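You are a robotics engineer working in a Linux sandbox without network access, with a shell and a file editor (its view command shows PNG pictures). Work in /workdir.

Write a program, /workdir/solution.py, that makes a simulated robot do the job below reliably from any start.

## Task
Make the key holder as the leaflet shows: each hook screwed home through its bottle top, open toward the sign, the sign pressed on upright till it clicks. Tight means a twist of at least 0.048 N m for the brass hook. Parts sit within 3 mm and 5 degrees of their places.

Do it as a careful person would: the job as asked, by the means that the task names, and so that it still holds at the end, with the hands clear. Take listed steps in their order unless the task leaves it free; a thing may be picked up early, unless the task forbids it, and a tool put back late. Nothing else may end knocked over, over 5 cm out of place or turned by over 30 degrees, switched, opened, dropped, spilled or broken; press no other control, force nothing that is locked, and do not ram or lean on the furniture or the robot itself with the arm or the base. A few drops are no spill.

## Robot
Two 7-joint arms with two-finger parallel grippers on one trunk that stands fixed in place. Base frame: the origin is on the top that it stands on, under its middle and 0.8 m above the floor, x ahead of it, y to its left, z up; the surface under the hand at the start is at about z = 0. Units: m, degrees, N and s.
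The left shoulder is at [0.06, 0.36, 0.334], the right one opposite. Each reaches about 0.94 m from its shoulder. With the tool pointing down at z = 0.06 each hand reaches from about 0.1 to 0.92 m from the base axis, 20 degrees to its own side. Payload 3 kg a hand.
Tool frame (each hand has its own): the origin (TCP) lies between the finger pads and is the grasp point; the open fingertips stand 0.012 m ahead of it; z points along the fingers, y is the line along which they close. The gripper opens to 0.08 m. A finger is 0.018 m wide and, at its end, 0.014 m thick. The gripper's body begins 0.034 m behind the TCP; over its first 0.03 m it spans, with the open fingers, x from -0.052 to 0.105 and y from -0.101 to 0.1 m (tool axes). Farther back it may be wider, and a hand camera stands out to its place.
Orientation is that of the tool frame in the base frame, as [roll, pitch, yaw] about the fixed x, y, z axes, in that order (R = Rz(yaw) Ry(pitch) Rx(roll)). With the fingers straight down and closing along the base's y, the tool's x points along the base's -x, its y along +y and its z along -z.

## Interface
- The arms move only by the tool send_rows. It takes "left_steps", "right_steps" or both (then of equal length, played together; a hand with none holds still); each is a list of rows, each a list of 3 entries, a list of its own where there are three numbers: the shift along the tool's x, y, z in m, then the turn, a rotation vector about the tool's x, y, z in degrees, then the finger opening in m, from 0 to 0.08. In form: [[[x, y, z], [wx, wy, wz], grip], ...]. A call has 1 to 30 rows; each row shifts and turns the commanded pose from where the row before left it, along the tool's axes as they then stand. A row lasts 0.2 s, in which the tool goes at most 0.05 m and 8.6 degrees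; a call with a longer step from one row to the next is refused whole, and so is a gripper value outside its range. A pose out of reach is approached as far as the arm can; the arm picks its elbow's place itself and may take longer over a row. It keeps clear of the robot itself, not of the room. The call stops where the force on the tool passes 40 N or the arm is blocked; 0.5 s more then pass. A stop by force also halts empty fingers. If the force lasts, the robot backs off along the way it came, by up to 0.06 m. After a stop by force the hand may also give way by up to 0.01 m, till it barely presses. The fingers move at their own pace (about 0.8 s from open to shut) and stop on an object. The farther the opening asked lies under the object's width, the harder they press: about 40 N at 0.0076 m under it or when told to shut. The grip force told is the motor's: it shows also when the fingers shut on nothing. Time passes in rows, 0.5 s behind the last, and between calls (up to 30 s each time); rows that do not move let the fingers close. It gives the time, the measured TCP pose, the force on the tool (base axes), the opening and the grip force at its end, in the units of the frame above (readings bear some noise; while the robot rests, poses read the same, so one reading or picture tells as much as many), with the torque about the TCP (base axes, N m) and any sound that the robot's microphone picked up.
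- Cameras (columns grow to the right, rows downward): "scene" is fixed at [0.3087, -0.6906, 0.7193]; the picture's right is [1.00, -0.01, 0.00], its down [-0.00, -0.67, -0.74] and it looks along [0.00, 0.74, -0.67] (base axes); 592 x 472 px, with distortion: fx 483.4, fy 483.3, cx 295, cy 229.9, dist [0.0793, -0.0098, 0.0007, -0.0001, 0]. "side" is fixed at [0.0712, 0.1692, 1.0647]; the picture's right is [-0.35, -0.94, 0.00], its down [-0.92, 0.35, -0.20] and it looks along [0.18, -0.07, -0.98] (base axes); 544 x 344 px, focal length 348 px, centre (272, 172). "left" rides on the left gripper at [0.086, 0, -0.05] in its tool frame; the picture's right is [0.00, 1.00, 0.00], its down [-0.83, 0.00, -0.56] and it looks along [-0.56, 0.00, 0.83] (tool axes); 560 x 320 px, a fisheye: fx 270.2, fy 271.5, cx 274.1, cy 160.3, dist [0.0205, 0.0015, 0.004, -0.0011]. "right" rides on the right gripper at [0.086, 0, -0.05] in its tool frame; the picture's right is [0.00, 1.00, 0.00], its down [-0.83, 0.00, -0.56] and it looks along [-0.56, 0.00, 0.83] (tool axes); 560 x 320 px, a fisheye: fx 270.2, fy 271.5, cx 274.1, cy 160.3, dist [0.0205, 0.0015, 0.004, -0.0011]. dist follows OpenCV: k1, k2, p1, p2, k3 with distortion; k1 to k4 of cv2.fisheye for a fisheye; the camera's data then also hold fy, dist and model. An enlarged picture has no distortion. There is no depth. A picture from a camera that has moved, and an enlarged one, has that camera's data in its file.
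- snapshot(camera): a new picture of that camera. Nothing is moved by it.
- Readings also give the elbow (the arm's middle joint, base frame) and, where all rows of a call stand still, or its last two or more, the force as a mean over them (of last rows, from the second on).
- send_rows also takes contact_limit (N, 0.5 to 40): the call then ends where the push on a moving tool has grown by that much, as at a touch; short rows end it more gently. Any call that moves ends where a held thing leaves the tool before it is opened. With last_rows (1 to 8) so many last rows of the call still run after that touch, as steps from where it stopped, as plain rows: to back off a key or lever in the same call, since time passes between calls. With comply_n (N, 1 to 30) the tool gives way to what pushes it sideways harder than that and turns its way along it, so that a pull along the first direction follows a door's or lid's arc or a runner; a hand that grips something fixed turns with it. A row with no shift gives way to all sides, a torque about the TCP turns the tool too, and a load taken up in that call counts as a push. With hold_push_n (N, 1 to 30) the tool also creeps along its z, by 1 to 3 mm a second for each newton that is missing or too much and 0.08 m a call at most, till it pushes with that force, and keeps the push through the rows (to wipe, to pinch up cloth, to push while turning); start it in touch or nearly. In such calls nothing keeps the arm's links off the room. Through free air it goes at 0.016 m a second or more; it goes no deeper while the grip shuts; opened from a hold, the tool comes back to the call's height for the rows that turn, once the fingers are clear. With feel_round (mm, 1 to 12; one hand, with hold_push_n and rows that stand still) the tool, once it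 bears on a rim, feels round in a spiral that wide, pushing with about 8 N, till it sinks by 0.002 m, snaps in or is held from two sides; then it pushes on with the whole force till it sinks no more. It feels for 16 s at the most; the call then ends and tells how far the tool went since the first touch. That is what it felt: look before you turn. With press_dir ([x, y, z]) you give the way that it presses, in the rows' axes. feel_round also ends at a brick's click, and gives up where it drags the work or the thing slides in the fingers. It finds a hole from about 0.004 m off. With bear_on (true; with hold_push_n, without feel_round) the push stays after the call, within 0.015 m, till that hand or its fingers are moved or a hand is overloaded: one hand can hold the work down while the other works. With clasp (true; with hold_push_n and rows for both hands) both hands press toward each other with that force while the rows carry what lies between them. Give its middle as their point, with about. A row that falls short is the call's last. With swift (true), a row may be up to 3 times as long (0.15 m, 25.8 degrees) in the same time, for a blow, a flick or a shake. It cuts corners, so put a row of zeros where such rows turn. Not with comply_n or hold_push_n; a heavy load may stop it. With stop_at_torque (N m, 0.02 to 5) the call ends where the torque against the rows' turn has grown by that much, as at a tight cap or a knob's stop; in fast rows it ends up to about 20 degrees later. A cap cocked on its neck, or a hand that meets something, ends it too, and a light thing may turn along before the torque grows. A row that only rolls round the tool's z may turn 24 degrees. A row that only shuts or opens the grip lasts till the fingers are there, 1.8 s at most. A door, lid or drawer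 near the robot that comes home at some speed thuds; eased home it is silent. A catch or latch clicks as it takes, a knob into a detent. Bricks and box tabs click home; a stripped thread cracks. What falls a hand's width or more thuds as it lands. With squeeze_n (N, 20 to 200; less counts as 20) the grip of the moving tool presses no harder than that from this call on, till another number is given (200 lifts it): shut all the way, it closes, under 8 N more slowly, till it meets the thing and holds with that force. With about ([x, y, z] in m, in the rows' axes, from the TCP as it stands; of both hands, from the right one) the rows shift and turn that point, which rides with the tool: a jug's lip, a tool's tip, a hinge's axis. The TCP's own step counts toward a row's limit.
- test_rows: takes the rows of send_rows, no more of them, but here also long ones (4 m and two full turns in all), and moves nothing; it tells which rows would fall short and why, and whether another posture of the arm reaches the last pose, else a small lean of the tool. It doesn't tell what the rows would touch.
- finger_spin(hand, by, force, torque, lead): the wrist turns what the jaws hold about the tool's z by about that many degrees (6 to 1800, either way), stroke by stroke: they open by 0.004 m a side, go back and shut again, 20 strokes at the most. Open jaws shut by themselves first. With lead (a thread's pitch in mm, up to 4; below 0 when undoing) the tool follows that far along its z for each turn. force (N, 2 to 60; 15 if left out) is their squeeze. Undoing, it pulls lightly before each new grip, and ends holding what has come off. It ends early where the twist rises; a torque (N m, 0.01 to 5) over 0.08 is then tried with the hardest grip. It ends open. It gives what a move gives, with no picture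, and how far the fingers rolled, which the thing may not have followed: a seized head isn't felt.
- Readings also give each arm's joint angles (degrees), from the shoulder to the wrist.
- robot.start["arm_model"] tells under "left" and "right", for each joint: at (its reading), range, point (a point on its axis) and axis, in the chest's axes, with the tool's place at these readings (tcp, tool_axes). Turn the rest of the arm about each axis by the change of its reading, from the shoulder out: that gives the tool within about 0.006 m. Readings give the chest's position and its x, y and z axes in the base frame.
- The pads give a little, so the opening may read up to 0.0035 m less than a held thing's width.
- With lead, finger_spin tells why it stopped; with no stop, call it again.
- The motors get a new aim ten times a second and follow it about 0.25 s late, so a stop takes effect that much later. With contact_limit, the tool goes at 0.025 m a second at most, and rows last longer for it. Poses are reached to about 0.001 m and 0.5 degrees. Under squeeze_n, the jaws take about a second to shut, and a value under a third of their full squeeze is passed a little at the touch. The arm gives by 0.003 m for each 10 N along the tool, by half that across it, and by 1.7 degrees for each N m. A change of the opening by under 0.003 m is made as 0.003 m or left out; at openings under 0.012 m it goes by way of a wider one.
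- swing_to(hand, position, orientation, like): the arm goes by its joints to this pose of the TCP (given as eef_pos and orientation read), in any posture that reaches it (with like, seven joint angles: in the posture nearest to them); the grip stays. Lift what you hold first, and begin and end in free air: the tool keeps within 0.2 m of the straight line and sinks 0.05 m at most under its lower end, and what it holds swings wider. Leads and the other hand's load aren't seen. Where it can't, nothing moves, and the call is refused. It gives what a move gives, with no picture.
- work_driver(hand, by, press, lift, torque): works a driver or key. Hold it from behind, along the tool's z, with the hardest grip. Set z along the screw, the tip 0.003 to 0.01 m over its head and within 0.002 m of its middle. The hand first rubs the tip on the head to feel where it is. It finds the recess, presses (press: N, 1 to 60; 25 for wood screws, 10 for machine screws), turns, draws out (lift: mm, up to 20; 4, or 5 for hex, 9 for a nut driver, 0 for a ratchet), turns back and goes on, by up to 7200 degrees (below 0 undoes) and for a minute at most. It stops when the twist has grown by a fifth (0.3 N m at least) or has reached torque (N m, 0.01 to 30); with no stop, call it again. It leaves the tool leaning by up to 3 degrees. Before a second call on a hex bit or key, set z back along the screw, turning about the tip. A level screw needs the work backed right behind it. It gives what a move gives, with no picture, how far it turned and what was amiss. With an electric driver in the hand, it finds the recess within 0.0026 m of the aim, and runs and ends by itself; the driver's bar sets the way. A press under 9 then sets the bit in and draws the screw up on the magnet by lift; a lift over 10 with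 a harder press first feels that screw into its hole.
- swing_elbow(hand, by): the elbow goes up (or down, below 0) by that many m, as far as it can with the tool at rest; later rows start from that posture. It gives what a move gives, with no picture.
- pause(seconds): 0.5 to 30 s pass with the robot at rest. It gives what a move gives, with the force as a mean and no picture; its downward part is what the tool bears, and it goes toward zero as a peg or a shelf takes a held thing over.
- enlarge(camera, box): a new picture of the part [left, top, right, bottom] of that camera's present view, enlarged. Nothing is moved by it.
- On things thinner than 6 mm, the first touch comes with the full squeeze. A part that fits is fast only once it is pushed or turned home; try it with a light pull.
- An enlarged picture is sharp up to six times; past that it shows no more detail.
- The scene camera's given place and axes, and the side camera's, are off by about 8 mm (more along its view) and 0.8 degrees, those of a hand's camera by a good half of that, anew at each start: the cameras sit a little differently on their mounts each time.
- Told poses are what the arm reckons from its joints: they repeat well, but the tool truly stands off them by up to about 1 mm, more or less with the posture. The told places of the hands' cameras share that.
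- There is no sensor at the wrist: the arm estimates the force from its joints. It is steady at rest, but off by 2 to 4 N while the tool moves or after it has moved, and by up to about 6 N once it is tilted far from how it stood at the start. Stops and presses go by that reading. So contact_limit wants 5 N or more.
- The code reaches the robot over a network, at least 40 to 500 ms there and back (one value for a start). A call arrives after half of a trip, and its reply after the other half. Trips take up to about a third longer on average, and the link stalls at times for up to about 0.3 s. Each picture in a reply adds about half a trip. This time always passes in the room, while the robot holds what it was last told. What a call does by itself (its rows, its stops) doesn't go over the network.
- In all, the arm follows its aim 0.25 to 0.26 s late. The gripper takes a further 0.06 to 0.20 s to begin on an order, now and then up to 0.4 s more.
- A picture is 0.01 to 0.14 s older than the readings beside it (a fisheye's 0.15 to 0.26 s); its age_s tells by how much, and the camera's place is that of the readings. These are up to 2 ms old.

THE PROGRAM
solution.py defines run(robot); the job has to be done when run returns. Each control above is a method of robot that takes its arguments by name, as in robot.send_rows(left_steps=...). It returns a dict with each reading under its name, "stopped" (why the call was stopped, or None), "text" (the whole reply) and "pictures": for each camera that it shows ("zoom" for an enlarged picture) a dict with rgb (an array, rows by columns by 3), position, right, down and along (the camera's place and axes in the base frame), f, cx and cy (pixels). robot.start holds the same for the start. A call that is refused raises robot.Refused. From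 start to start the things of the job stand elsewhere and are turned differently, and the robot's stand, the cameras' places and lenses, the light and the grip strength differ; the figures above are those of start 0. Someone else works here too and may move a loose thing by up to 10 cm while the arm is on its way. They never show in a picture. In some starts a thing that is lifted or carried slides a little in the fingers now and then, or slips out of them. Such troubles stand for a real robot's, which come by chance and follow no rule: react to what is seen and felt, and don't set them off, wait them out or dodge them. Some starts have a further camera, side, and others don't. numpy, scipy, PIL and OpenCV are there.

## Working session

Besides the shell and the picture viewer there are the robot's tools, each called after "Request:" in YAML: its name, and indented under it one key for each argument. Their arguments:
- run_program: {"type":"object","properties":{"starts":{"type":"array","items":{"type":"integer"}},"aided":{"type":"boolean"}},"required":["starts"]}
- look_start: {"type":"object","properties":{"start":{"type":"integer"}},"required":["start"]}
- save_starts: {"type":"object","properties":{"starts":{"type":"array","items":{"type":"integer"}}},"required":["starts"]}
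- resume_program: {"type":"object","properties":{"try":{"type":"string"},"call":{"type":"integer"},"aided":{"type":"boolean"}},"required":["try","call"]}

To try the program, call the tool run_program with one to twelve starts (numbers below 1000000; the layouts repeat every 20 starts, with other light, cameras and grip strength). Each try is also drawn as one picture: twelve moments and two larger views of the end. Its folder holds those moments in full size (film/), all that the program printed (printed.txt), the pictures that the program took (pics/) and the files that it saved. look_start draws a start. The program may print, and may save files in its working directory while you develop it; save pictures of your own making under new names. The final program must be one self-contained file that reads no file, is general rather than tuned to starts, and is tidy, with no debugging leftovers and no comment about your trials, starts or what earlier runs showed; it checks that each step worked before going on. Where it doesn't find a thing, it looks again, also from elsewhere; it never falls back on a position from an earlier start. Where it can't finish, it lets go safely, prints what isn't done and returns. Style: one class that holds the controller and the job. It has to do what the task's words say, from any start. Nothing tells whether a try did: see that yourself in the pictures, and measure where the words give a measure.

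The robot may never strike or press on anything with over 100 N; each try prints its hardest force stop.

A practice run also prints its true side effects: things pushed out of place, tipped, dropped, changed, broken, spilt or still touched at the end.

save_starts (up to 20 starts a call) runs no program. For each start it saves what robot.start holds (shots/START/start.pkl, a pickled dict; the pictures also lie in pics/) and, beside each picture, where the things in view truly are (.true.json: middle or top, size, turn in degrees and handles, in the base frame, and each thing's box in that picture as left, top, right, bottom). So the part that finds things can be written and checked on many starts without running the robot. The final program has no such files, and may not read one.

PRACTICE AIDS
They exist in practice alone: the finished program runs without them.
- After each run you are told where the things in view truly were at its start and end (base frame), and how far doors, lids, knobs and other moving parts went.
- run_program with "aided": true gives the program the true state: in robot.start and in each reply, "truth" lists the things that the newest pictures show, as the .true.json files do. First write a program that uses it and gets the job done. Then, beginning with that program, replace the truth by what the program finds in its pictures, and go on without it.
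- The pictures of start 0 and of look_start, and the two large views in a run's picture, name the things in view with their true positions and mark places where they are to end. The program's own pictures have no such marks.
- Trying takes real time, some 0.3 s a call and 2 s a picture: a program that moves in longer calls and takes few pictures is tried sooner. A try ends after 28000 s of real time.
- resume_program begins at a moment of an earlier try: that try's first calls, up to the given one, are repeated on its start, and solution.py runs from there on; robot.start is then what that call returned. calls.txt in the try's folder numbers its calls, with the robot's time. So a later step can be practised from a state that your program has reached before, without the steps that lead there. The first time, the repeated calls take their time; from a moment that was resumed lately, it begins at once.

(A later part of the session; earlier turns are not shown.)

```bash
cd /workdir && cat src/c_camera.py
```

```text
    # ---- Cameras ----

    @staticmethod
    def told_camera(picture):
        pose = np.eye(4)
        pose[:3, :3] = Rotation.from_matrix(np.c_[picture['right'], picture['down'], picture['along']]).as_matrix()
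        pose[:3, 3] = picture['position']
        return pose

    def project(self, picture, points):
        x, y, z = np.moveaxis(self.carry(np.linalg.inv(picture['eye']), points), -1, 0)
        if picture.get('model') == 'fisheye':
            aside = np.maximum(np.hypot(x, y), 1e-9)
            angle = np.arctan2(aside, z)
            scale = angle * (1 + sum(k * angle ** (2 * n + 2) for n, k in enumerate(picture['dist']))) / aside
        else:
            scale = 1 / np.maximum(z, 1e-3)
        return np.stack([picture['cx'] + picture['f'] * scale * x,
                         picture['cy'] + picture.get('fy', picture['f']) * scale * y], -1)

    @staticmethod
    def sight(picture, pixel):
        """The direction in which a pixel of an enlarged picture looks."""
        ray = picture['eye'][:3, :3] @ (pixel[0] - picture['cx'], pixel[1] - picture['cy'], picture['f'])
        return ray / np.linalg.norm(ray)

    def at_height(self, picture, pixel, height):
        eye, ray = picture['eye'][:3, 3], self.sight(picture, pixel)
        return eye + ray * (height - eye[2]) / ray[2]

    @staticmethod
    def pixels_per_metre(picture, point):
        return picture['f'] / np.linalg.norm(point - picture['eye'][:3, 3])

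    @staticmethod
    def sample(image, pixels):
        pixels = np.asarray(pixels, np.float32)
        return cv2.remap(image, pixels[..., 0], pixels[..., 1], cv2.INTER_LINEAR)

    def photo(self, points=None):
        """A picture of the working hand's camera: all its view, or the part round some points, enlarged."""
        hand = self.hand
        if points is None:
            reply = self.robot.snapshot(camera=hand)
            picture = reply['pictures'][hand]
        else:
            eye = self.measured(hand) @ self.mount[hand] @ self.mount_error[hand]
            pixels = self.project({**self.lens[hand], 'eye': eye}, points)
            limit = np.array(self.lens[hand]['rgb'].shape[1::-1]) - 1
            side = np.clip(np.ptp(pixels, axis=0).max(), 70, limit.min())
            corner = np.clip((pixels.min(0) + pixels.max(0) - side) / 2, 0, limit - side)
            reply = self.robot.enlarge(camera=hand, box=[int(edge) for edge in (*corner, *(corner + side))])
            picture = reply['pictures']['zoom']
        self.reading.update(reply)
        return {**picture, 'eye': self.told_camera(picture) @ self.mount_error[hand], 'tool': self.measured(hand)}

    def viewpoint(self, hand, target, distance, heading, lean):
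        """The pose of the tool from which its camera looks straight at a target."""
        tool = self.downward((0, 0, 0), heading, lean)
        tool[:3, 3] = target - self.carry(tool @ self.mount[hand], (0, 0, distance))
        return tool

    def plan_view(self, picture, frame, size, step):
        """What a picture shows of a frame's xy plane, true to scale, and the place of each of its cells."""
        xs, ys = (np.arange(-round(side / 2 / step), round(side / 2 / step) + 1) * step for side in size)
        places = self.carry(frame, np.stack([*np.meshgrid(xs, ys), np.zeros((len(ys), len(xs)))], -1))
        shrink = self.pixels_per_metre(picture, frame[:3, 3]) * step
        image = cv2.GaussianBlur(picture['rgb'], (0, 0), shrink / 2) if shrink > 1.5 else picture['rgb']
        return self.sample(image, self.project(picture, places)), places

    def likeness(self, rgb, tint, leniency=0.0):
        """From 0 to 1, how well each pixel has a colour."""
        hue, leeway, least = tint
        hsv = cv2.cvtColor(rgb.astype(np.float32) / 255, cv2.COLOR_RGB2HSV)
        leeway = leeway * (1 + leniency) * (0.6 + 0.8 * hsv[..., 1])
        return (np.clip(1.5 - np.abs(self.wrapped(hsv[..., 0] - hue)) / leeway, 0, 1)
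                * np.clip((hsv[..., 1] - least * (1 - leniency / 2)) / 0.15 + 0.5, 0, 1)
                * np.clip(hsv[..., 2] / 0.05 - 1, 0, 1)).astype(np.float32)

    @staticmethod
    def contrast(picture):
        """The picture in colours in which shading counts less than a change of hue."""
        lab = cv2.cvtColor(picture['rgb'].astype(np.float32) / 255, cv2.COLOR_RGB2Lab)
        return lab * np.float32((0.6, 1, 1))

    def find_hole(self, picture, point, radius, leeway, tint):
        """The pixel of a hole with the tint all round it, within leeway of where a point shows. Else None."""
        scale = self.pixels_per_metre(picture, point)
        zoom = 4 / (radius * scale)
        half = int(leeway * scale * zoom) + 10
        steps = np.arange(-half, half + 1) / zoom
        pixels = self.project(picture, point) + np.stack(np.meshgrid(steps, steps), -1)
        image = cv2.GaussianBlur(picture['rgb'], (0, 0), 0.5 / zoom) if zoom < 0.7 else picture['rgb']
        patch = self.sample(image, pixels).astype(np.float32)
        smooth = cv2.GaussianBlur(patch, (0, 0), 1.5)
        around = np.array([np.roll(smooth, np.round(shift[1::-1]).astype(int), (0, 1))
                           for shift in self.ring(8.5, count=12)])
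        brighter = np.maximum(np.linalg.norm(around, axis=3), np.linalg.norm(smooth, axis=2))
        score = np.min(np.linalg.norm(around - smooth, axis=3) / (brighter + 1), 0)
        score *= np.mean([self.likeness(shifted, tint, 1.0) for shifted in around], 0)
        row, column = np.add(np.unravel_index(score[9:-9, 9:-9].argmax(), score[9:-9, 9:-9].shape), 9)
        if score[row, column] < 0.15:
            return None
        near, rim = np.s_[row - 7:row + 8, column - 7:column + 8], np.median(around[:, row, column], 0)
        inward = smooth[row, column] - rim
        weights = np.clip(2 * (patch[near] - rim) @ inward / (inward @ inward + 1e-6) - 0.4, 1e-6, 1)[..., None]
        return (pixels[near] * weights).sum((0, 1)) / weights.sum()

    # ---- Fitting outlines to pictures ----

    @staticmethod
    def closed(corners):
        return np.stack([corners, np.roll(corners, -1, 0)], 1)

    @staticmethod
    def dotted(pieces):
        """Points along the straight pieces of an outline, with its direction at each."""
        lengths = np.linalg.norm(pieces[:, 1] - pieces[:, 0], axis=1)
        counts = np.ceil(lengths / (2 * MM)).astype(int)
        shares = np.concatenate([(np.arange(count) + 0.5) / count for count in counts])[:, None]
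        first, last = np.repeat(pieces, counts, 0).transpose(1, 0, 2)
        return first + (last - first) * shares, (last - first) / np.repeat(lengths, counts)[:, None]

    def silhouette(self, picture, pose, profile, count=48):
        """The outline, in its own frame, of a turned part with a profile of (radius, height)."""
        points = np.vstack([self.ring(radius, height, count) for radius, height in profile])
        pixels = self.project(picture, self.carry(pose, points)).astype(np.float32)
        return self.closed(points[cv2.convexHull(pixels, returnPoints=False)[:, 0]])

    def in_view(self, picture, points):
        """Which points lie inside the picture and clear of the fingers in it."""
        pixels = self.project(picture, points)
        size = picture['rgb'].shape[1::-1]
        covered = np.zeros(size[::-1], np.uint8)
        half = self.width() / 2 - MM
        for side in (1, -1):
            for solid in ((-0.0095, 0.0095, half, half + 0.017, -0.008, FINGERTIP + MM),
                          (-0.011, 0.011, half + 0.002, half + 0.028, -0.034, -0.006)):
                corners = self.project(picture, self.carry(picture['tool'], self.filled(solid, 1) * (1, side, 1)))
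                cv2.fillConvexPoly(covered, cv2.convexHull(corners.astype(np.int32)), 1)
        inside = np.clip(pixels, 3, np.subtract(size, 4))
        return np.all(inside == pixels, -1) & (covered[inside[..., 1].astype(int), inside[..., 0].astype(int)] == 0)

    def edges(self, picture, image, points, tangents, reach):
        """Across the outline at each point, the strongest edge within reach: its pixel, normal and strength."""
        pixels = self.project(picture, points)
        along = self.project(picture, points + 0.1 * MM * tangents) - pixels
        along /= np.linalg.norm(along, axis=1, keepdims=True) + 1e-9
        normals = along[:, ::-1] * (1, -1)
        offsets = np.arange(-np.ceil(2 * reach) - 2, np.ceil(2 * reach) + 3) / 2
        across = pixels[:, None] + offsets[:, None] * normals[:, None]
        profiles = np.mean([self.sample(image, across + slide * along[:, None]) for slide in (-1.5, 0, 1.5)], 0)
        slopes = np.linalg.norm(profiles[:, 2:] - profiles[:, :-2], axis=2)
        best = (slopes * (1 - 0.4 * (offsets[1:-1] / offsets[-1]) ** 2))[:, 1:-1].argmax(1) + 1
        before, peak, after = (slopes[np.arange(len(best)), best + shift] for shift in (-1, 0, 1))
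        between = np.clip((after - before) / (2 * np.maximum(2 * peak - before - after, 1e-6)), -1, 1)
        return pixels + (offsets[best + 1] + between / 2)[:, None] * normals, normals, peak

    def fit(self, picture, guess, outline, slack, reaches, start=None):
        """The pose at which a part's outline lies on the picture's edges, and the share of it that does.

        Slack tells how far the pose may be off the guess: in mm along its axes and in degrees about them.
        """
        image = cv2.GaussianBlur(self.contrast(picture), (0, 0), 0.8)
        step = self.between(guess, guess if start is None else start)
        change, slack = np.r_[step[:3, 3] / MM, self.turn_of(step)], np.array(slack, float)
        scale = self.pixels_per_metre(picture, guess[:3, 3]) * MM
        noise = max(0.12 * scale, 0.35)

        def placed(change):
            return guess @ self.pose(change[:3] * MM, change[3:])

        for reach in reaches:
            points, tangents = self.dotted(outline(placed(change)))
            seen = self.in_view(picture, self.carry(placed(change), points))
            if seen.sum() < 0.3 * len(seen):
                return guess, 0.0
            points, tangents = points[seen], tangents[seen] @ placed(change)[:3, :3].T
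            found, normals, strength = self.edges(picture, image, self.carry(placed(change), points), tangents,
                                                  reach * scale)
            trust = np.clip(strength / np.median(strength), 0, 1) * 20 / len(points)

            def misses(change):
                return np.sum((self.project(picture, self.carry(placed(change), points)) - found) * normals, 1) / noise

            for _ in range(3):
                miss = misses(change)
                slopes = np.array([(misses(change + nudge) - miss) / 0.01 for nudge in 0.01 * np.eye(6)])
                weighted = slopes * trust / (1 + (miss / max(1.5, reach * scale / noise / 3)) ** 2)
                change = change - np.linalg.solve(weighted @ slopes.T + np.diag(slack ** -2),
                                                  weighted @ miss + change / slack ** 2)
        return placed(change), np.mean((np.abs(misses(change)) < 2) & (strength > 0.7))

    def best_of(self, picture, poses, points, tangents, walls):
        """Of many poses, the one that puts most of an outline on edges; a point counts where its wall shows."""
        scale = self.pixels_per_metre(picture, poses[0, :3, 3]) * MM
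        image = cv2.GaussianBlur(self.contrast(picture), (0, 0), 0.45 * scale)
        axes = poses[:, :3, :3].transpose(0, 2, 1)
        places = points @ axes + poses[:, None, :3, 3]
        pixels = self.project(picture, places)
        along = self.project(picture, places + MM * tangents @ axes) - pixels
        along /= np.linalg.norm(along, axis=2, keepdims=True) + 1e-9
        down, right = (self.sample(slope, pixels) * scale for slope in np.gradient(image, axis=(0, 1)))
        strength = np.linalg.norm(right * along[..., 1:] - down * along[..., :1], axis=2)
        shown = np.sum((walls @ axes) * (picture['eye'][:3, 3] - places), 2) > 0
        return poses[np.argmax(np.sum(shown * strength / (strength + 6), 1) / (shown.sum(1) + 4))]

    def top_outline(self, picture, pose, sunk):
        """The outline of a top and its hole; of one that may be sunk in a seat, without its foot."""
        outer = self.silhouette(picture, pose, TOP_PROFILE)
        if sunk:
            outer = outer[outer[..., 2].min(1) > TOP_HEIGHT / 2]
        return np.vstack([outer, self.closed(self.ring(TOP_HOLE, TOP_HEIGHT, 16))])

    def fit_top(self, picture, colour, guess, leeway, tilts, slack, sunk=False):
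        """The pose of a top in an enlarged picture: first by its hole, then by its outline. None if it isn't there."""
        face = self.carry(guess, (0, 0, TOP_HEIGHT))
        hole = self.find_hole(picture, face, TOP_HOLE, leeway, TOPS[colour])
        if hole is None:
            return None
        eye, ray = picture['eye'][:3, 3], self.sight(picture, hole)
        faces = eye + np.outer(np.linalg.norm(face - eye) + np.linspace(-leeway, leeway, 9), ray)
        turns = self.filled((-tilts, tilts, -tilts, tilts, 0, 0), 6)
        turns = np.array([guess @ self.pose(turn=turn) for turn in turns if np.linalg.norm(turn) <= tilts + 4])
        poses = np.repeat(turns, len(faces), 0)
        poses[:, :3, 3] = np.tile(faces, (len(turns), 1)) - TOP_HEIGHT * poses[:, :3, 2]
        circle = self.ring(1.0, count=32)
        rims = np.vstack([self.ring(*TOP_PROFILE[2], 32), self.ring(*TOP_PROFILE[0], 32)])
        start = self.best_of(picture, poses, rims, np.tile(np.cross(UP, circle), (2, 1)),
                             np.vstack([np.tile(UP, (32, 1)), circle * (not sunk)]))
        pose, share = self.fit(picture, guess, lambda pose: self.top_outline(picture, pose, sunk), slack,
                               (1.3, 0.9, 0.6, 0.45), start)
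        return pose if share > 0.6 else None

    def fit_seat(self, picture, colour):
        """The frame of a seat's floor from an enlarged picture, or None if it doesn't show."""
        guess = self.seat(colour)
        hole = self.find_hole(picture, guess[:3, 3], PILOT_RADIUS, 0.005, TEAL)
        if hole is None:
            return None
        guess[:3, 3] = self.at_height(picture, hole, guess[2, 3])
        outline = np.vstack([self.closed(self.ring(PILOT_RADIUS, 0.0, 24)),
                             self.closed(self.ring(SEAT_RADIUS, PLAQUE[5] - SEAT_FLOOR))])
        return self.fit(picture, guess, lambda pose: outline, (1, 1, 0.5, 0.05, 0.05, 0.01), (0.5, 0.35, 0.3))[0]

    def fit_pegs(self, picture):
        """The frame in which the sign lies on the plaque, from the two pegs in a picture. None if one doesn't show."""
        guess, places = self.sign_place(), []
        for side in (1, -1):
            foot = guess @ self.pose((side * PEG_Y, 0, 0))
            view, cells = self.plan_view(picture, self.raised(foot, 0.004), (0.026, 0.026), 0.25 * MM)
            lab = self.contrast({'rgb': view})
            brown = cv2.filter2D(lab[..., 1] - np.median(lab[..., 1]), -1, self.disc(17))[26:-26, 26:-26]
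            if brown.max() < 8:
                return None
            start = foot.copy()
            start[:2, 3] = cells[26:-26, 26:-26].reshape(-1, 3)[brown.argmax(), :2]
            pose, share = self.fit(picture, start, lambda pose: self.silhouette(picture, pose, PEG_PROFILE),
                                   (2, 2, 0.05, 0.05, 0.05, 0.01), (1.2, 0.8, 0.5))
            if share < 0.5:
                return None
            places.append(pose[:3, 3])
        eye, along = picture['eye'][:3, 3], places[0] - places[1]
        stretch = 2 * PEG_Y / np.linalg.norm(along)
        if abs(stretch - 1) > 0.03:
            return None
        return self.pose(eye + (np.mean(places, 0) - eye) * stretch, np.degrees(np.arctan2(along[1], along[0])) * UP)

    @staticmethod
    def disc(radius):
        rows, columns = np.ogrid[-radius:radius + 1, -radius:radius + 1]
        inside = (np.hypot(rows, columns) <= radius).astype(np.float32)
        return inside / inside.sum()

    def drawing(self, outlines, heading, half, step):
        """Filled outlines, turned by a heading, on a square of cells about their origin."""
        canvas = np.zeros((8 * half + 4,) * 2, np.uint8)
        turned = self.pose(turn=heading * UP)[:2, :2]
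        for outline in outlines:
            cv2.fillPoly(canvas, [np.round(outline @ turned.T * 4 / step + 4 * half + 1.5).astype(np.int32)], 255)
        return cv2.resize(canvas, (2 * half + 1,) * 2, interpolation=cv2.INTER_AREA).astype(np.float32) / 255

    def sign_outline(self):
        face = self.filled(SIGN[:4] + (SIGN[5],) * 2, 1)[[0, 1, 3, 2]]
        return np.vstack([self.closed(face)] + [self.closed(np.c_[letter, np.full(len(letter), SIGN[5])])
                                                for letter in LETTERS])

    def find_word(self, picture, guess):
        """The pose, in the plane of a guess and near it, at which the sign's word shows. None if it doesn't."""
        step, best, pose = 0.5 * MM, 0.55, None
        view, cells = self.plan_view(picture, guess @ self.pose((0, 0, SIGN[5])), (0.08, 0.08), step)
        for heading in np.add.outer((0, 180), np.arange(-12, 13, 4)).ravel():
            word = self.drawing(LETTERS, heading, 50, step)[22:-22]
            match = cv2.matchTemplate(-view[..., 1].astype(np.float32), word, cv2.TM_CCOEFF_NORMED)
            row, column = np.unravel_index(match.argmax(), match.shape)
            if match.max() > best:
                best, pose = match.max(), guess @ self.pose(turn=heading * UP)
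                pose[:3, 3] = cells[row + 28, column + 50] - SIGN[5] * guess[:3, 2]
        return pose

    def fit_sign(self, picture, guesses, slack):
        """The pose of the sign: first by its word, near one of the guesses, then by all its edges. Else None."""
        outline, best, pose = self.sign_outline(), 0.6, None
        for guess in guesses:
            start = self.find_word(picture, guess) if best < 0.88 else None
            if start is not None:
                fitted, share = self.fit(picture, start, lambda pose: outline, slack, (1.5, 1.2, 1.0, 0.8, 0.6))
                if share > best:
                    best, pose = share + 0.03, fitted
        return pose

    def hook_outline(self, picture, pose):
        """The edges of a hook, in its own frame, that the wire itself doesn't hide from the camera."""
        eye = self.carry(np.linalg.inv(pose), picture['eye'][:3, 3])
        wire = np.vstack([np.linspace(first, last, int(np.linalg.norm(last - first) / (2 * MM)) + 1, endpoint=False)
                          for first, last in zip(WIRE, WIRE[1:])] + [WIRE[-1:]])
        pieces = self.closed(wire)[:-1]
        aside = np.cross(pieces[:, 1] - pieces[:, 0], pieces[:, 0] - eye)[:, None]
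        aside *= WIRE_RADIUS / (np.linalg.norm(aside, axis=2, keepdims=True) + 1e-12)
        thread = self.silhouette(picture, pose, THREAD_PROFILE, 8)
        pieces = np.vstack([pieces + aside, pieces - aside, self.silhouette(picture, pose, COLLAR_PROFILE, 24),
                            thread[thread[..., 2].min(1) < THREAD_PROFILE[0][1]]])
        rays = pieces.mean(1) - eye
        lengths = np.linalg.norm(rays, axis=1, keepdims=True)
        along = rays / lengths @ (wire - eye).T
        hidden = (along < lengths - 3 * MM) & (np.sum((wire - eye) ** 2, 1) - along ** 2 < (0.8 * WIRE_RADIUS) ** 2)
        return pieces[~hidden.any(1)]

    def fit_hook(self, picture, guess, moves, slack, sunk=False):
        """The pose of a hook: first the likeliest moves from the guess, then each by all its edges. Else None."""
        def outline(pose):
            pieces = self.hook_outline(picture, pose)
            return pieces[pieces[..., 2].min(1) > THREAD_PROFILE[0][1] + MM] if sunk else pieces

        points, tangents = self.dotted(outline(guess))
        toward = self.carry(np.linalg.inv(guess), picture['eye'][:3, 3]) - points
        poses = np.array([guess @ self.pose(move[:3] * MM, move[3:]) for move in moves])
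        starts = [self.best_of(picture, batch, points, tangents, toward) for batch in np.array_split(poses, 15)]
        pose, share = max((self.fit(picture, guess, outline, slack, (1.0, 0.8, 0.6, 0.45), start) for start in starts),
                          key=lambda fitted: fitted[1])
        return pose if share > 0.45 else None

    def brass_lines(self, name, picture, point):
        """From 0 to 1, how much each pixel round a point looks like brass wire that is no other hook's."""
        scale = self.pixels_per_metre(picture, point) * MM
        behind = cv2.medianBlur(picture['rgb'], 2 * int(6 * scale) + 1)
        thin = self.contrast(picture) - self.contrast({'rgb': behind})
        tinted = np.linalg.norm(thin, axis=2) * self.likeness(picture['rgb'], BRASS)
        lines = np.tanh(np.maximum(thin[..., 2] - 2, tinted) / 12)
        for other, pose in self.parts.items():
            if other.endswith('hook') and other != name:
                wire = self.project(picture, self.carry(pose, WIRE)).astype(np.int32)
                cv2.polylines(lines, [wire], False, 0.0, int(7 * scale))
        return lines, scale

    def trace_hook(self, name, pictures, poses, spread):
        """Breeds poses of a hook toward the one whose wire lies on brass in all pictures. Returns it and its score.

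        Spread tells how far the poses may be off, in mm.
        """
        wire = self.dotted(self.closed(np.vstack([WIRE, HOOK_TIP]))[:-1])[0][::2]
        middle, chance = wire.mean(0), np.random.default_rng(0)
        views = [(picture, *self.brass_lines(name, picture, poses[:, :3, 3].mean(0))) for picture in pictures]
        for stride in np.geomspace(spread, 0.25, 22):
            points = wire @ poses[:, :3, :3].transpose(0, 2, 1) + poses[:, None, :3, 3]
            found = [self.sample(cv2.GaussianBlur(lines, (0, 0), (0.9 + 0.35 * stride) * scale),
                                 self.project(picture, points)) for picture, lines, scale in views]
            facing = np.max([np.abs(poses[:, :3, 1] @ picture['eye'][:3, 2]) for picture in pictures], 0)
            scores = np.mean(np.sqrt(np.maximum(found, 0)), (0, 2)) * facing ** (0.03 + 0.05 * stride)
            best = poses[np.argsort(-scores)[:int(12 + 25 * stride)]]
            moves = np.tile(np.eye(4), (3000, 1, 1))
            sizes = stride * chance.uniform(0.2, 1, (3000, 1))
            moves[:, :3, :3] = Rotation.from_rotvec(3 * sizes * chance.normal(size=(3000, 3)), degrees=True).as_matrix()
            moves[:, :3, 3] = middle - moves[:, :3, :3] @ middle + sizes * MM * chance.normal(size=(3000, 3))
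            poses = np.vstack([best, best[chance.integers(len(best), size=3000)] @ moves])
        return poses[0], scores.max()

    def lying_hooks(self, name, picture):
        """Poses of a flat hook, turned every way, for each place round the board at which a picture shows brass."""
        frame = self.plaque @ self.pose((0, 0, 0.025))
        lines, scale = self.brass_lines(name, picture, frame[:3, 3])
        lines = cv2.GaussianBlur(lines, (0, 0), 1.5 * scale)
        view, cells = self.plan_view({**picture, 'rgb': lines}, frame, (0.42, 0.8), 2 * MM)
        view[~self.in_view(picture, cells) | (view < cv2.dilate(view, np.ones((3, 3))))] = 0
        places = cells.reshape(-1, 3)[np.argsort(-view.ravel())[:400]]
        turns = np.array([self.pose(turn=heading * UP) @ self.pose(turn=(side, 0, 0))
                          for heading in range(0, 360, 10) for side in (90, -90)])
        poses = np.tile(turns, (len(places), 1, 1))
        poses[:, :3, 3] = np.repeat(places, len(turns), 0) - poses[:, :3, :3] @ WIRE[-4]
        return poses
```

```bash
cd /workdir && cat src/d_find.py
```

```text
    # ---- Finding the work ----

    def seat(self, colour):
        return self.plaque @ self.pose((SEAT_X, (2 - list(TOPS).index(colour)) * SEAT_PITCH, SEAT_FLOOR))

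    def sign_place(self):
        return self.plaque @ self.pose((SIGN_X, 0, PLAQUE[5]), -90 * UP)

    def place_of(self, name):
        return self.seat(name) if name in TOPS else self.sign_place()

    def loose(self):
        return [name for name in (*TOPS, 'sign') if name not in self.done]

    @staticmethod
    def title(name):
        return name + ' top' if name in TOPS else name

    def spot_plaque(self, picture):
        """The frame of the plaque, if a picture shows all of it."""
        step = 2 * MM
        view, cells = self.plan_view(picture, self.pose((0.4, 0, PLAQUE[5])), (0.7, 1.4), step)
        teal = cv2.morphologyEx((self.likeness(view, TEAL) > 0.5).astype(np.uint8), cv2.MORPH_OPEN, np.ones((5, 5)))
        for blob in cv2.findContours(teal, cv2.RETR_EXTERNAL, cv2.CHAIN_APPROX_SIMPLE)[0]:
            (column, row), sides, angle = cv2.minAreaRect(blob)
            if np.allclose(np.sort(sides) * step, (2 * PLAQUE[1], 2 * PLAQUE[3]), atol=0.02):
                heading = (angle + 90 * (sides[0] > sides[1]) + 90) % 180 - 90
                return self.pose(cells[0, 0] * (1, 1, 0) + (column * step, row * step, 0), heading * UP)
        return None

    def overview(self, hand, point):
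        """A picture straight down from high over a point of the table."""
        self.use(hand)
        self.travel(self.viewpoint(hand, np.r_[point, 0.0], 0.42, 180, 34), 0.08)
        return self.photo()

    def survey(self):
        """Finds the plaque, trues up both hand cameras on it and notes where the parts lie."""
        for hand in SIDE:
            self.hand = hand
            self.move(self.raised(self.aim[hand], max(0.0, PARK_HEIGHT - self.aim[hand][2, 3])))
            self.park()
        for point in ((0.33, 0.12), (0.33, -0.05), (0.33, 0.3), (0.45, 0.0)):
            picture = self.overview('left', point)
            self.plaque = self.spot_plaque(picture)
            if self.plaque is not None:
                break
        else:
            raise RuntimeError('the plaque is nowhere in sight')
        self.parts = {colour + ' hook': self.rack_place(colour) for colour in TOPS}
        self.calibrate(picture)
        self.calibrate(self.overview('right', self.carry(self.plaque, (0.03, -0.15, 0))[:2]))
        self.parts.update({colour + ' hook': self.rack_place(colour) for colour in TOPS})
        return True

    def calibrate(self, overview):
        """Finds how the hand's camera truly sits from views of the pilot holes, then reads its overview."""
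        hand, side, pictures = self.hand, SIDE[self.hand], []
        for along, heading, lean in ((-0.03, 180, 30), (-0.07, 180, 0), (-0.03, 180 - 80 * side, 0),
                                     (-0.01, 180 - 160 * side, 0)):
            target = self.carry(self.plaque, (SEAT_X, along * side, SEAT_FLOOR))
            self.travel(self.viewpoint(hand, target, 0.23, self.heading_of(self.plaque) + heading, lean))
            pictures.append(self.photo())
        holes = np.array([self.between(self.plaque, self.seat(colour))[:3, 3] for colour in TOPS])
        plaque, change = self.plaque, np.zeros(10)

        def trued(change):
            error = self.pose(change[:3] * MM, change[3:6])
            return ([{**picture, 'eye': self.told_camera(picture) @ error} for picture in pictures], error,
                    plaque @ self.pose(change[6:9] * MM, change[9] * UP))

        def misses(change):
            views, _, frame = trued(change)
            return np.concatenate([self.project(views[view], self.carry(frame, hole)) - pixel
                                   for view, hole, pixel in seen] + [0.2 * change / (5, 5, 5, 1, 1, 1, 9, 9, 0.7, 3)])

        for leeway in (0.013, 0.004):
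            views, _, frame = trued(change)
            seen = [(view, hole, self.find_hole(views[view], point, PILOT_RADIUS, leeway, TEAL))
                    for view in range(len(views)) for hole, point in zip(holes, self.carry(frame, holes))
                    if self.in_view(views[view], point)]
            seen = [sighting for sighting in seen if sighting[2] is not None]
            change = least_squares(misses, change, loss='soft_l1', f_scale=0.4).x
        if len(seen) < 9 or np.median(np.abs(misses(change))) > 0.5:
            raise RuntimeError("the plaque's seats don't show")
        _, self.mount_error[hand], self.plaque = trued(change)
        self.notice({**overview, 'eye': self.told_camera(overview) @ self.mount_error[hand]}, self.loose())

    def resting(self, name, point, heading=0.0):
        """The pose in which a part whose middle is over a point most likely lies."""
        x, y, _ = self.carry(np.linalg.inv(self.plaque), point)
        over = np.array([x - np.clip(x, *BOARD[:2]), y - np.clip(y, *BOARD[2:4]), 0.0])
        beyond = np.linalg.norm(over)
        if 0 < beyond < 0.013 and name in TOPS:
            middle = self.pose((x, y, 0.012), 30 * np.cross(UP, over / beyond))
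            return self.plaque @ middle @ self.pose((0, 0, -TOP_HEIGHT / 2))
        on_plaque = abs(x) < PLAQUE[1] and abs(y) < PLAQUE[3]
        height = PLAQUE[5] if on_plaque else BOARD[5] if beyond < 0.005 else 0.0
        return self.plaque @ self.pose((x, y, height), (heading - self.heading_of(self.plaque)) * UP)

    def spot_top(self, view, cells, colour, step):
        """How well a plan view shows a round patch of a top's colour that stands out all round, and at which cell."""
        patch = cv2.filter2D(view.astype(np.float32), -1, self.disc(round(0.012 / step)))
        tinted = cv2.filter2D(self.likeness(view, TOPS[colour]), -1, self.disc(round(0.013 / step)))
        inside, smooth = self.contrast({'rgb': patch}), cv2.GaussianBlur(self.contrast({'rgb': view}), (0, 0), 1)
        steps = [np.linalg.norm(np.roll(smooth, np.round(shift[:2]).astype(int), (0, 1)) - inside, axis=2)
                 for shift in self.ring(0.025 / step, count=16)]
        score = tinted * self.likeness(patch, TOPS[colour]) * np.tanh(np.sort(steps, 0)[1:5].mean(0) / 25)
        return score.max(), cells.reshape(-1, 3)[score.argmax()], 0.0

    def spot_sign(self, view, cells, step):
        """How well a plan view shows a white bar with a dark word between its ends, at which cell and heading."""
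        lab, side = self.contrast({'rgb': view}), max(view.shape) + 40
        brightest = np.percentile(lab[..., 0], 99)
        best = (0.0, None, 0.0)
        for heading in range(0, 180, 6):
            turn = cv2.getRotationMatrix2D((view.shape[1] / 2, view.shape[0] / 2), heading, 1)
            turn[:, 2] += (side - np.array(view.shape[1::-1])) / 2
            turned = cv2.warpAffine(lab, turn, (side, side))

            def patch(x, y, length, width):
                mean = cv2.blur(turned, (round(length / step), round(width / step)))
                return np.roll(mean, (-round(y / step), -round(x / step)), (0, 1))

            ends = np.array([patch(x, 0, 0.03, 0.018) for x in (-0.04, 0.04)])
            around = np.array([patch(0, y, 0.1, 0.01) for y in (-0.03, 0.03)]
                              + [patch(x, 0, 0.01, 0.022) for x in (-0.075, 0.075)])
            light, word = ends[..., 0].min(0), patch(0, 0, 0.038, 0.018)[..., 0]
            score = (np.clip(2.5 * light / brightest - 1, 0, 1)
                     * np.clip(2 - np.hypot(ends[..., 1], ends[..., 2]).max(0) / 12, 0, 1)
                     * np.tanh(np.linalg.norm(around - ends.mean(0), axis=3).min(0) / 10)
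                     * np.tanh((light - word) / 8) * np.clip(5 * word / (light + 1) - 1.7, 0, 1))
            if score.max() > best[0]:
                row, column = np.unravel_index(score.argmax(), score.shape)
                shift = np.r_[cv2.invertAffineTransform(turn) @ (column, row, 1) * step, 0]
                best = (score.max(), cells[0, 0] + self.plaque[:3, :3] @ shift, heading + self.heading_of(self.plaque))
        return best

    def notice(self, picture, names):
        """Notes where a wide picture shows some parts. Returns the names of those that it shows."""
        step, height, shown = 2 * MM, 0.018, []
        view, cells = self.plan_view(picture, self.plaque @ self.pose((0.025, 0, height)), (0.48, 0.94), step)
        eye = picture['eye'][:3, 3]
        view[(np.linalg.norm(cells - eye, axis=2) > 2.4 * eye[2]) | ~self.in_view(picture, cells)] = 0
        for name in names:
            score, point, heading = (self.spot_top(view, cells, name, step) if name in TOPS
                                     else self.spot_sign(view, cells, step))
            if score < 0.42:
                continue
            face = self.resting(name, point)[2, 3] + (0.008 if name in TOPS else SIGN[5])
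            pose = self.resting(name, eye + (point - eye) * (eye[2] - face) / (eye[2] - point[2]), heading)
            known = self.parts.get(name)
            doubt = 0.01 + 0.006 * np.linalg.norm((point - eye)[:2]) / eye[2]
            if known is None or (np.linalg.norm((pose - known)[:2, 3]) > doubt and self.in_view(picture, known[:3, 3])):
                self.parts[name] = pose
            if np.linalg.norm((pose - self.parts[name])[:2, 3]) <= doubt:
                shown.append(name)
        return shown

    def overviews(self):
        """Wide pictures from several places, one by one; after a vain look they begin at another one."""
        side = SIDE[self.hand or 'left']
        places = np.array([(0.03, 0.1), (0.03, 0.3), (0.12, 0.0), (0.03, -0.1), (0.03, -0.3), (-0.03, 0.0)])
        for x, y in np.roll(places, -len(self.vain_views), 0):
            hand = 'left' if (y or 1) * side > 0 else 'right'
            yield self.overview(hand, self.carry(self.plaque, (x, y * side, 0))[:2])

    def search(self, name):
        self.parts.pop(name, None)
        if not any(name in self.notice(picture, self.loose()) for picture in self.overviews()):
            raise RuntimeError(f'the {self.title(name)} is nowhere in sight')

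    def near_seat(self, colour, pose):
        return np.linalg.norm((pose - self.seat(colour))[:2, 3]) < 0.012

    def measure(self, name):
        """Looks closely at a part from where the hand is. Tells whether its pose is now known well."""
        before = self.parts[name]
        wide = self.photo()
        self.notice(wide, [other for other in self.loose() if other in TOPS])
        guess = self.parts[name]
        if np.linalg.norm((guess - before)[:2, 3]) > 0.025:
            return False
        if name in TOPS:
            picture = self.photo(self.carry(guess, self.ring(0.03, TOP_HEIGHT / 2, 8)))
            pose = self.fit_top(picture, name, guess, 0.012, 42, (20, 20, 5, 30, 30, 0.01), self.near_seat(name, guess))
        else:
            level = self.pose(guess[:3, 3] * (1, 1, 0), self.heading_of(guess) * UP)
            guesses = [guess] + [level @ self.pose(height * UP, (*tilt, 0)) for height, *tilt in SIGN_LIES]
            pose = self.fit_sign(wide, guesses, (5, 5, 3, 15, 5, 5))
        if pose is not None:
            self.parts[name] = pose
        return pose is not None
```

```bash
cd /workdir && cat src/f_hook.py
```

```text
    # ---- The hooks ----

    def rack_place(self, colour):
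        """The frame of a hook in the rack: at the top of its loop, with x the way that it is open."""
        return self.plaque @ self.pose((RACK_X, (2 - list(TOPS).index(colour)) * SEAT_PITCH, HOOK_RACKED))

    def hook_place(self, colour):
        """The frame of a hook that stands in its pilot hole, not yet turned."""
        return self.raised(self.seat(colour), HOOK_SET - SEAT_FLOOR)

    def hook_grip(self, hook, turn):
        """The tool's pose with the fingers either side of the top of a hook's loop."""
        return hook @ self.downward((0, 0, -0.002), turn)

    def turning_hands(self, colour):
        """For each hand that can turn a hook in a top: the cost, the hand and the turn at which its strokes begin."""
        place = self.hook_place(colour)
        ways = []
        for hand in SIDE:
            for turn in (0, 180):
                stroke = [self.hook_grip(place, turn - angle) for angle in range(-PAST_HOME, 200, 23)]
                ways.append((max(self.strain(hand, tool) for tool in stroke), hand, turn))
        return ways

    def measure_hook(self, name, grip):
        """Looks at an upright hook from over a grip, turned aside so that its opening shows. Tells if it is there."""
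        guess, fine, coarse = self.parts[name], np.arange(-4.8, 4.9, 0.8), np.arange(-3, 3.1)
        as_guessed = self.combinations(fine, fine, 0, 0, 0, np.add.outer((0, 180), range(-9, 10, 3)).ravel())
        any_way = self.combinations(coarse, coarse, (-2, 0, 2), 0, 0, range(0, 360, 4))
        for aside, moves in ((40, as_guessed), (65, any_way), (20, any_way)):
            self.travel(self.raised(grip, 0.035) @ self.pose(turn=aside * UP), 0.04)
            picture = self.photo(self.carry(guess, self.filled((-0.03, 0.03, -0.02, 0.02, -0.085, 0.005), 1)))
            pose = self.fit_hook(picture, guess, moves, (3, 3, 0.7, 1, 1, 180), sunk=True)
            if pose is not None:
                self.parts[name] = self.pose(pose[:3, 3], self.heading_of(pose) * UP)
                return True
        return False

    def come_to_hook(self, name, started):
        """Brings a hand that can turn it over a standing hook. Returns its grip's turn; None if no hook shows."""
        colour = name.split()[0]
        place, on = (self.hook_place(colour), 100) if started else (self.parts[name], 0)
        grips = [(cost, hand, self.hook_grip(place, turn - on), turn)
                 for cost, hand, turn in self.turning_hands(colour)]
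        way = self.first_in_reach([(cost + self.strain(hand, grip), hand, [self.raised(grip, 0.035), grip], turn)
                                   for cost, hand, grip, turn in grips])
        if way is None:
            raise RuntimeError(f'no hand can get at the {name}')
        return way[3] if self.measure_hook(name, way[2][1]) else None

    def take_hook(self, name, grip):
        """Goes from just before a grip on a hook into it and shuts the fingers."""
        self.opening[self.hand] = HOOK_GAP
        self.settle_at(self.backed(grip, 0.018))
        if self.feel_to(grip, 0.004, enough=0.0015) > 0.003:
            self.move(self.backed(grip, 0.035), 0.02)
            raise RuntimeError(f'the fingers met something at the {name}')
        self.grip_hook(name, 40)
        self.held = (name, self.between(self.measured(self.hand), self.parts[name]), self.width())

    def grip_hook(self, name, squeeze):
        self.set_opening(0.0, squeeze_n=squeeze)
        if not 0.0012 < self.width() < 0.006:
            self.set_opening(0.04)
            self.move(self.backed(self.aim[self.hand], 0.035), 0.02)
            raise RuntimeError(f'the fingers missed the {name}')

    def measure_held_hook(self, also):
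        """Finds how the hook lies in the fingers, in a picture that also shows some other points. Returns that."""
        name, in_hand, width = self.held
        guess = self.aim[self.hand] @ in_hand
        around = self.filled((-0.03, 0.03, -0.01, 0.01, -0.105, 0.0), 1)
        picture = self.photo(np.vstack([self.carry(guess, around), also]))
        moves = self.combinations(0, 0, range(-9, 4, 3), np.arange(-5, 5.1, 0.5), np.arange(-18, 18.1, 0.6), 0)
        hook = self.fit_hook(picture, picture['tool'] @ in_hand, moves, (2, 0.7, 2, 2, 6, 1.5))
        if hook is None:
            raise RuntimeError(f"the {name} doesn't show in the fingers")
        in_hand = self.between(picture['tool'], hook)
        flat = self.pose(turn=np.degrees(np.arctan(in_hand[1, 0] / in_hand[0, 0])) * UP)
        self.held = (name, in_hand @ flat, width)
        return picture

    def top_hole(self, picture, colour):
        top = self.fit_top(picture, colour, self.seat(colour), 0.007, 0, (3, 3, 0.3, 1, 1, 0.01), sunk=True)
        if top is None:
            self.done.discard(colour)
            raise RuntimeError(f"the {colour} top doesn't show in its seat")
        return self.carry(top, TOP_HEIGHT * UP)

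    def rack_hole(self, picture, colour):
        mouth = self.carry(self.rack_place(colour), (RACK[5] - HOOK_RACKED) * UP)
        hole = self.find_hole(picture, mouth, PILOT_RADIUS, 0.005, WOOD)
        if hole is None:
            raise RuntimeError("the rack's hole doesn't show")
        return self.at_height(picture, hole, mouth[2])

    def stand_hook(self, place, find_mouth):
        """Looks at the held hook beside the hole under a place, and lowers it in upright. Returns where it stands."""
        name, place = self.held[0], place.copy()
        aside = self.plaque @ (0, -0.033 * np.sign(self.between(self.plaque, place)[1, 3] or 1), 0.032, 0)
        for nudge in NUDGES:
            self.travel(self.pose(aside[:3]) @ place @ np.linalg.inv(self.held[1]))
            picture = self.measure_held_hook(self.carry(place, self.ring(0.022, -0.078, 8)))
            place[:2, 3] = find_mouth(picture, name.split()[0])[:2]
            goal = place @ self.pose(nudge) @ np.linalg.inv(self.held[1])
            self.parts[name] = place
            self.move(self.raised(goal, 0.032), 0.02)
            self.settle_at(self.raised(goal, 0.024))
            if 0 < self.feel_to(self.raised(goal, -0.005), 0.002, enough=0.007) < 0.008:
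                return place
            self.move(self.raised(goal, 0.032), 0.005, rest=1)
        raise RuntimeError(f"the {name} doesn't go into its hole")

    def rack_hook(self):
        """Stands the held hook in the rack again, open either way."""
        name, in_hand, _ = self.held
        places = [self.rack_place(name.split()[0]) @ self.pose(turn=turn * UP) for turn in (0, 180)]
        tools = [self.raised(place, 0.032) @ np.linalg.inv(in_hand) for place in places]
        way = self.first_in_reach([(self.strain(self.hand, tool), self.hand, [tool], place)
                                   for tool, place in zip(tools, places)])
        if way is None:
            raise RuntimeError(f"the hand can't bring the {name} to the rack")
        self.let_go(self.stand_hook(way[3], self.rack_hole))

    def start_hook(self, colour):
        """Sets the held hook through its top into the pilot hole, open toward the sign, and starts its thread."""
        name, place = self.held[0], self.stand_hook(self.hook_place(colour), self.top_hole)
        tool = self.aim[self.hand]
        self.follow([place @ self.pose(turn=-angle * UP) @ self.between(place, tool)
                     for angle in np.linspace(0, 180 + PAST_HOME, 24)[1:]])
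        self.held = None
        self.parts[name] = place @ self.pose(turn=-(180 + PAST_HOME) * UP)

    def roll(self, angle):
        """Rows that roll the tool about its own axis."""
        count = int(abs(angle) // 23) + 1
        return [[[0, 0, 0], [0, 0, angle / count], self.opening[self.hand]]] * count

    def twist(self, angle):
        """Turns the gripped hook on by an angle. Tells whether it came to its stop, which forces the fingers apart.

        The torque that the arm reckons can mimic that stop, so a few degrees more are tried after each.
        """
        loose, end = self.width(), self.heading_of(self.aim[self.hand]) - angle

        def left():
            return self.wrapped(self.heading_of(self.aim[self.hand]) - end, 90)

        while left() > 1:
            if self.send(self.roll(left()), stop_at_torque=0.3):
                self.send(self.roll(min(left(), 5)))
            if self.width() > loose + 0.7 * MM:
                return True
        return False

    def screw_home(self, name, turn):
        """Turns a started hook by half turns till it stops. Tells whether it stopped."""
        home = self.pose(self.parts[name][:3, 3], self.heading_of(self.plaque) * UP)
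        end = self.hook_grip(self.raised(home, -MM), turn - 180 - PAST_HOME)
        angle = (self.heading_of(self.between(home, self.parts[name])) + PAST_HOME - 2) % 180 + 2
        self.set_opening(CLEAR_OF_LOOP)
        self.settle_at(end)
        for _ in range(HALF_TURNS + 2):
            self.opening[self.hand] = CLEAR_OF_LOOP
            still = [[0, 0, 0], [0, 0, 0]]
            self.send([still + [CLEAR_OF_LOOP]] + self.rows([end]) + self.roll(-angle) + [still + [0.016]] * 2)
            self.grip_hook(name, 20)
            if self.twist(angle):
                self.parts[name] = self.raised(home, HOOK_HOME - home[2, 3] + self.plaque[2, 3])
                return True
            angle = 180
        return False

    def fix_hook(self, name):
        """One go at screwing a hook home through its top. Tells whether it is tight and seen to face the sign."""
        colour = name.split()[0]
        started = self.near_seat(colour, self.parts[name])
        turn = self.come_to_hook(name, started) if self.tilt_of(self.parts[name]) < 1 else None
        if turn is None:
            self.retrieve_hook(name)
            return False
        if not started:
            grip = self.hook_grip(self.parts[name], turn)
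            self.take_hook(name, grip)
            self.move(self.raised(grip, 0.04), 0.005)
            self.start_hook(colour)
        tight = self.screw_home(name, turn)
        self.set_opening(0.04)
        self.move(self.raised(self.aim[self.hand], 0.035), 0.02)
        seen = self.measure_hook(name, self.hook_grip(self.hook_place(colour), turn - 100))
        return seen and tight and abs(self.heading_of(self.between(self.plaque, self.parts[name]))) < 4

    # ---- A hook that has fallen ----

    def trace_closely(self, name, guess, hands, enough):
        """Looks from two sides at a hook that may lie in any pose near a guess. Tells whether enough of it shows."""
        middle, views, pictures = self.carry(guess, HOOK_TIP / 2), [], []
        obstacles, others, points = self.obstacles(), self.obstacles(but=name), self.body(0.08)
        for hand in hands:
            for distance, heading, lean in self.combinations((0.22, 0.28), range(0, 360, 30), range(-25, 56, 16)):
                tool = self.viewpoint(hand, middle, distance, heading, lean)
                eye = tool @ self.mount[hand]
                if self.room(tool, points, obstacles) > 0.016:
                    hidden = self.room(eye, np.outer(np.arange(0, distance - 0.03, 0.01), UP), others) < 0.01
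                    cost = self.strain(hand, tool) + hidden + 4 * distance - abs(eye[:3, 2] @ guess[:3, 1])
                    views.append((cost, hand, tool, eye[:3, 2]))
        for _ in range(2):
            earlier = pictures[0]['eye'][:3, 2] if pictures else np.zeros(3)
            way = self.first_in_reach([(cost + self.effort(hand, tool) + 12 * max(0.0, along @ earlier - 0.72), hand,
                                        [tool]) for cost, hand, tool, along in views])
            if way is None:
                return False
            self.travel(way[2][0], 0.08)
            pictures.append(self.photo(self.carry(guess, self.filled((-0.04, 0.04, -0.02, 0.02, -0.11, 0.02), 1))))
        pose, score = self.trace_hook(name, pictures, guess[None], 10)
        if score > enough:
            self.parts[name] = pose
        return score > enough

    def loop_grasps(self, name):
        obstacles, points = self.obstacles(but=name), self.body(HOOK_GAP)
        return [way for turn in (0, 180)
                for way in self.approaches(self.hook_grip(self.parts[name], turn), points, obstacles)]

    @staticmethod
    def loop_stands_out(in_hand):
        """Whether the other hand can get at the top of the loop of a hook that is held so."""
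        return abs(in_hand[0, 3]) > 0.052 and -0.015 < in_hand[2, 3] < 0.055

    def pinches(self, name):
        """The ways to pinch a lying hook from above, best by its thread, each with the pose that this turns it to."""
        hook, ways = self.parts[name], []
        obstacles, points = self.obstacles(but=name), self.body(HOOK_GAP)
        stretches = [(HOOK_TIP, HOOK_TIP + 0.014 * UP, 0), (WIRE[-1], WIRE[-2], 1)]
        for first, last, bother in stretches + [(first, last, 2) for first, last in zip(WIRE[:9], WIRE[1:])]:
            along, askew = hook[:3, :3] @ (first - last), (0, -20, 20) if bother < 2 else (0,)
            heading = np.degrees(np.arctan2(along[1], along[0]))
            for end, skew, lean, roll in self.combinations((0, 180), askew, LEANS, askew):
                pinch = self.downward(self.carry(hook, (first + last) / 2), heading + end + skew, lean)
                pinch = pinch @ self.pose(turn=(roll, 0, 0))
                lying, wire = self.between(pinch, hook), along @ pinch[:3, :3] / np.linalg.norm(along)
                if self.carry(lying, WIRE)[:, 2].min() < -0.045:
                    continue
                square = pinch @ self.pose(turn=self.swing(wire * (1, 0, 1), wire)) @ lying
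                awkward = bother + abs(lean) / 45 + (abs(skew) + abs(roll)) / 20 + end / 120
                for depth in (8, 6, 4.5, 3, 1.5, 0.3, -1):
                    tool = self.backed(pinch, FINGERTIP + 0.009 * abs(wire[2] / wire[0]) - depth * MM)
                    doubt = 2 * max(0.0, 4.5 - depth) + 4 * (not self.loop_stands_out(self.between(tool, square)))
                    found = [(cost + awkward + doubt, hand, [poses[0], self.backed(tool, -2 * MM)], square)
                             for cost, hand, poses in self.approaches(tool, points, obstacles)]
                    if found:
                        ways += found
                        break
        return ways

    def retrieve_hook(self, name):
        """Finds a hook that isn't where it stood and picks it up, by the top of its loop if that stands up."""
        for picture in self.overviews():
            guess, score = self.trace_hook(name, [picture], self.lying_hooks(name, picture), 5)
            if score > 0.55 and self.trace_closely(name, guess, SIDE, 0.68):
                break
        else:
            raise RuntimeError(f'the {name} is nowhere in sight')
        hook = self.parts[name]
        if self.tilt_of(hook) < 5:
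            self.parts[name] = self.pose(hook[:3, 3], self.heading_of(hook) * UP)
            return
        way = self.first_in_reach([(*way, hook) for way in self.loop_grasps(name)] + self.pinches(name))
        if way is None:
            raise RuntimeError(f'no hand can get at the {name}')
        _, _, (above, *_, grip), self.parts[name] = way
        self.travel(above, HOOK_GAP)
        self.take_hook(name, grip)
        self.move(above, 0.008)

    def hand_over(self):
        """Holds out a hook by its shank, has the other hand take it by the loop, and lets go."""
        name, in_hand, _ = self.held
        giver, taker, ways = self.hand, OTHER[self.hand], []
        obstacles, points = self.obstacles(), self.body(HOOK_GAP)
        for aside, tilt, roll in self.combinations(range(-40, 41, 20), (30, 45, 60), range(0, 360, 15)):
            hook = (self.pose(HANDING_OVER, (90 * SIDE[taker] + aside) * UP) @ self.pose(turn=(0, tilt, 0))
                    @ self.pose(turn=roll * UP))
            tool = hook @ np.linalg.inv(in_hand)
            if tool[2, 2] < -0.3 and tool[1, 2] * SIDE[taker] > 0.2 and self.room(tool, points, obstacles) > 0.016:
                taking = min(self.strain(taker, self.hook_grip(hook, turn)) for turn in (0, 180))
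                cost = self.strain(giver, tool) + taking + (abs(aside) + abs(tilt - 45) + self.tilt_of(tool) / 2) / 60
                ways.append((cost, giver, [tool]))
        way = self.first_in_reach(ways)
        if way is None:
            raise RuntimeError(f"the hand can't hold out the {name}")
        self.travel(way[2][0])
        self.parts[name] = self.aim[giver] @ in_hand
        self.switch_to(taker)
        if not self.trace_closely(name, self.parts[name], [taker], 0.5):
            raise RuntimeError(f"the {name} doesn't show in the other hand")
        way = self.first_in_reach([way for way in self.loop_grasps(name) if way[1] == taker])
        if way is None:
            raise RuntimeError(f"the other hand can't take the {name}")
        self.travel(way[2][0], HOOK_GAP)
        self.take_hook(name, way[2][2])
        self.switch_to(giver)
        self.let_go(self.parts[name])
```

```bash
cd /workdir; python3 dev/tools.py; awk 'length>120' solution.py | wc -l; python3 -m pyflakes solution.py 2>&1 | head; wc -l solution.py; grep -n "open(\|pickle\|truth\|FORCE\|VERBOSE" solution.py; cp solution.py tmp/solution_039_clean.py
```

```text
0
python3.13: No module named pyflakes
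1738 solution.py
```

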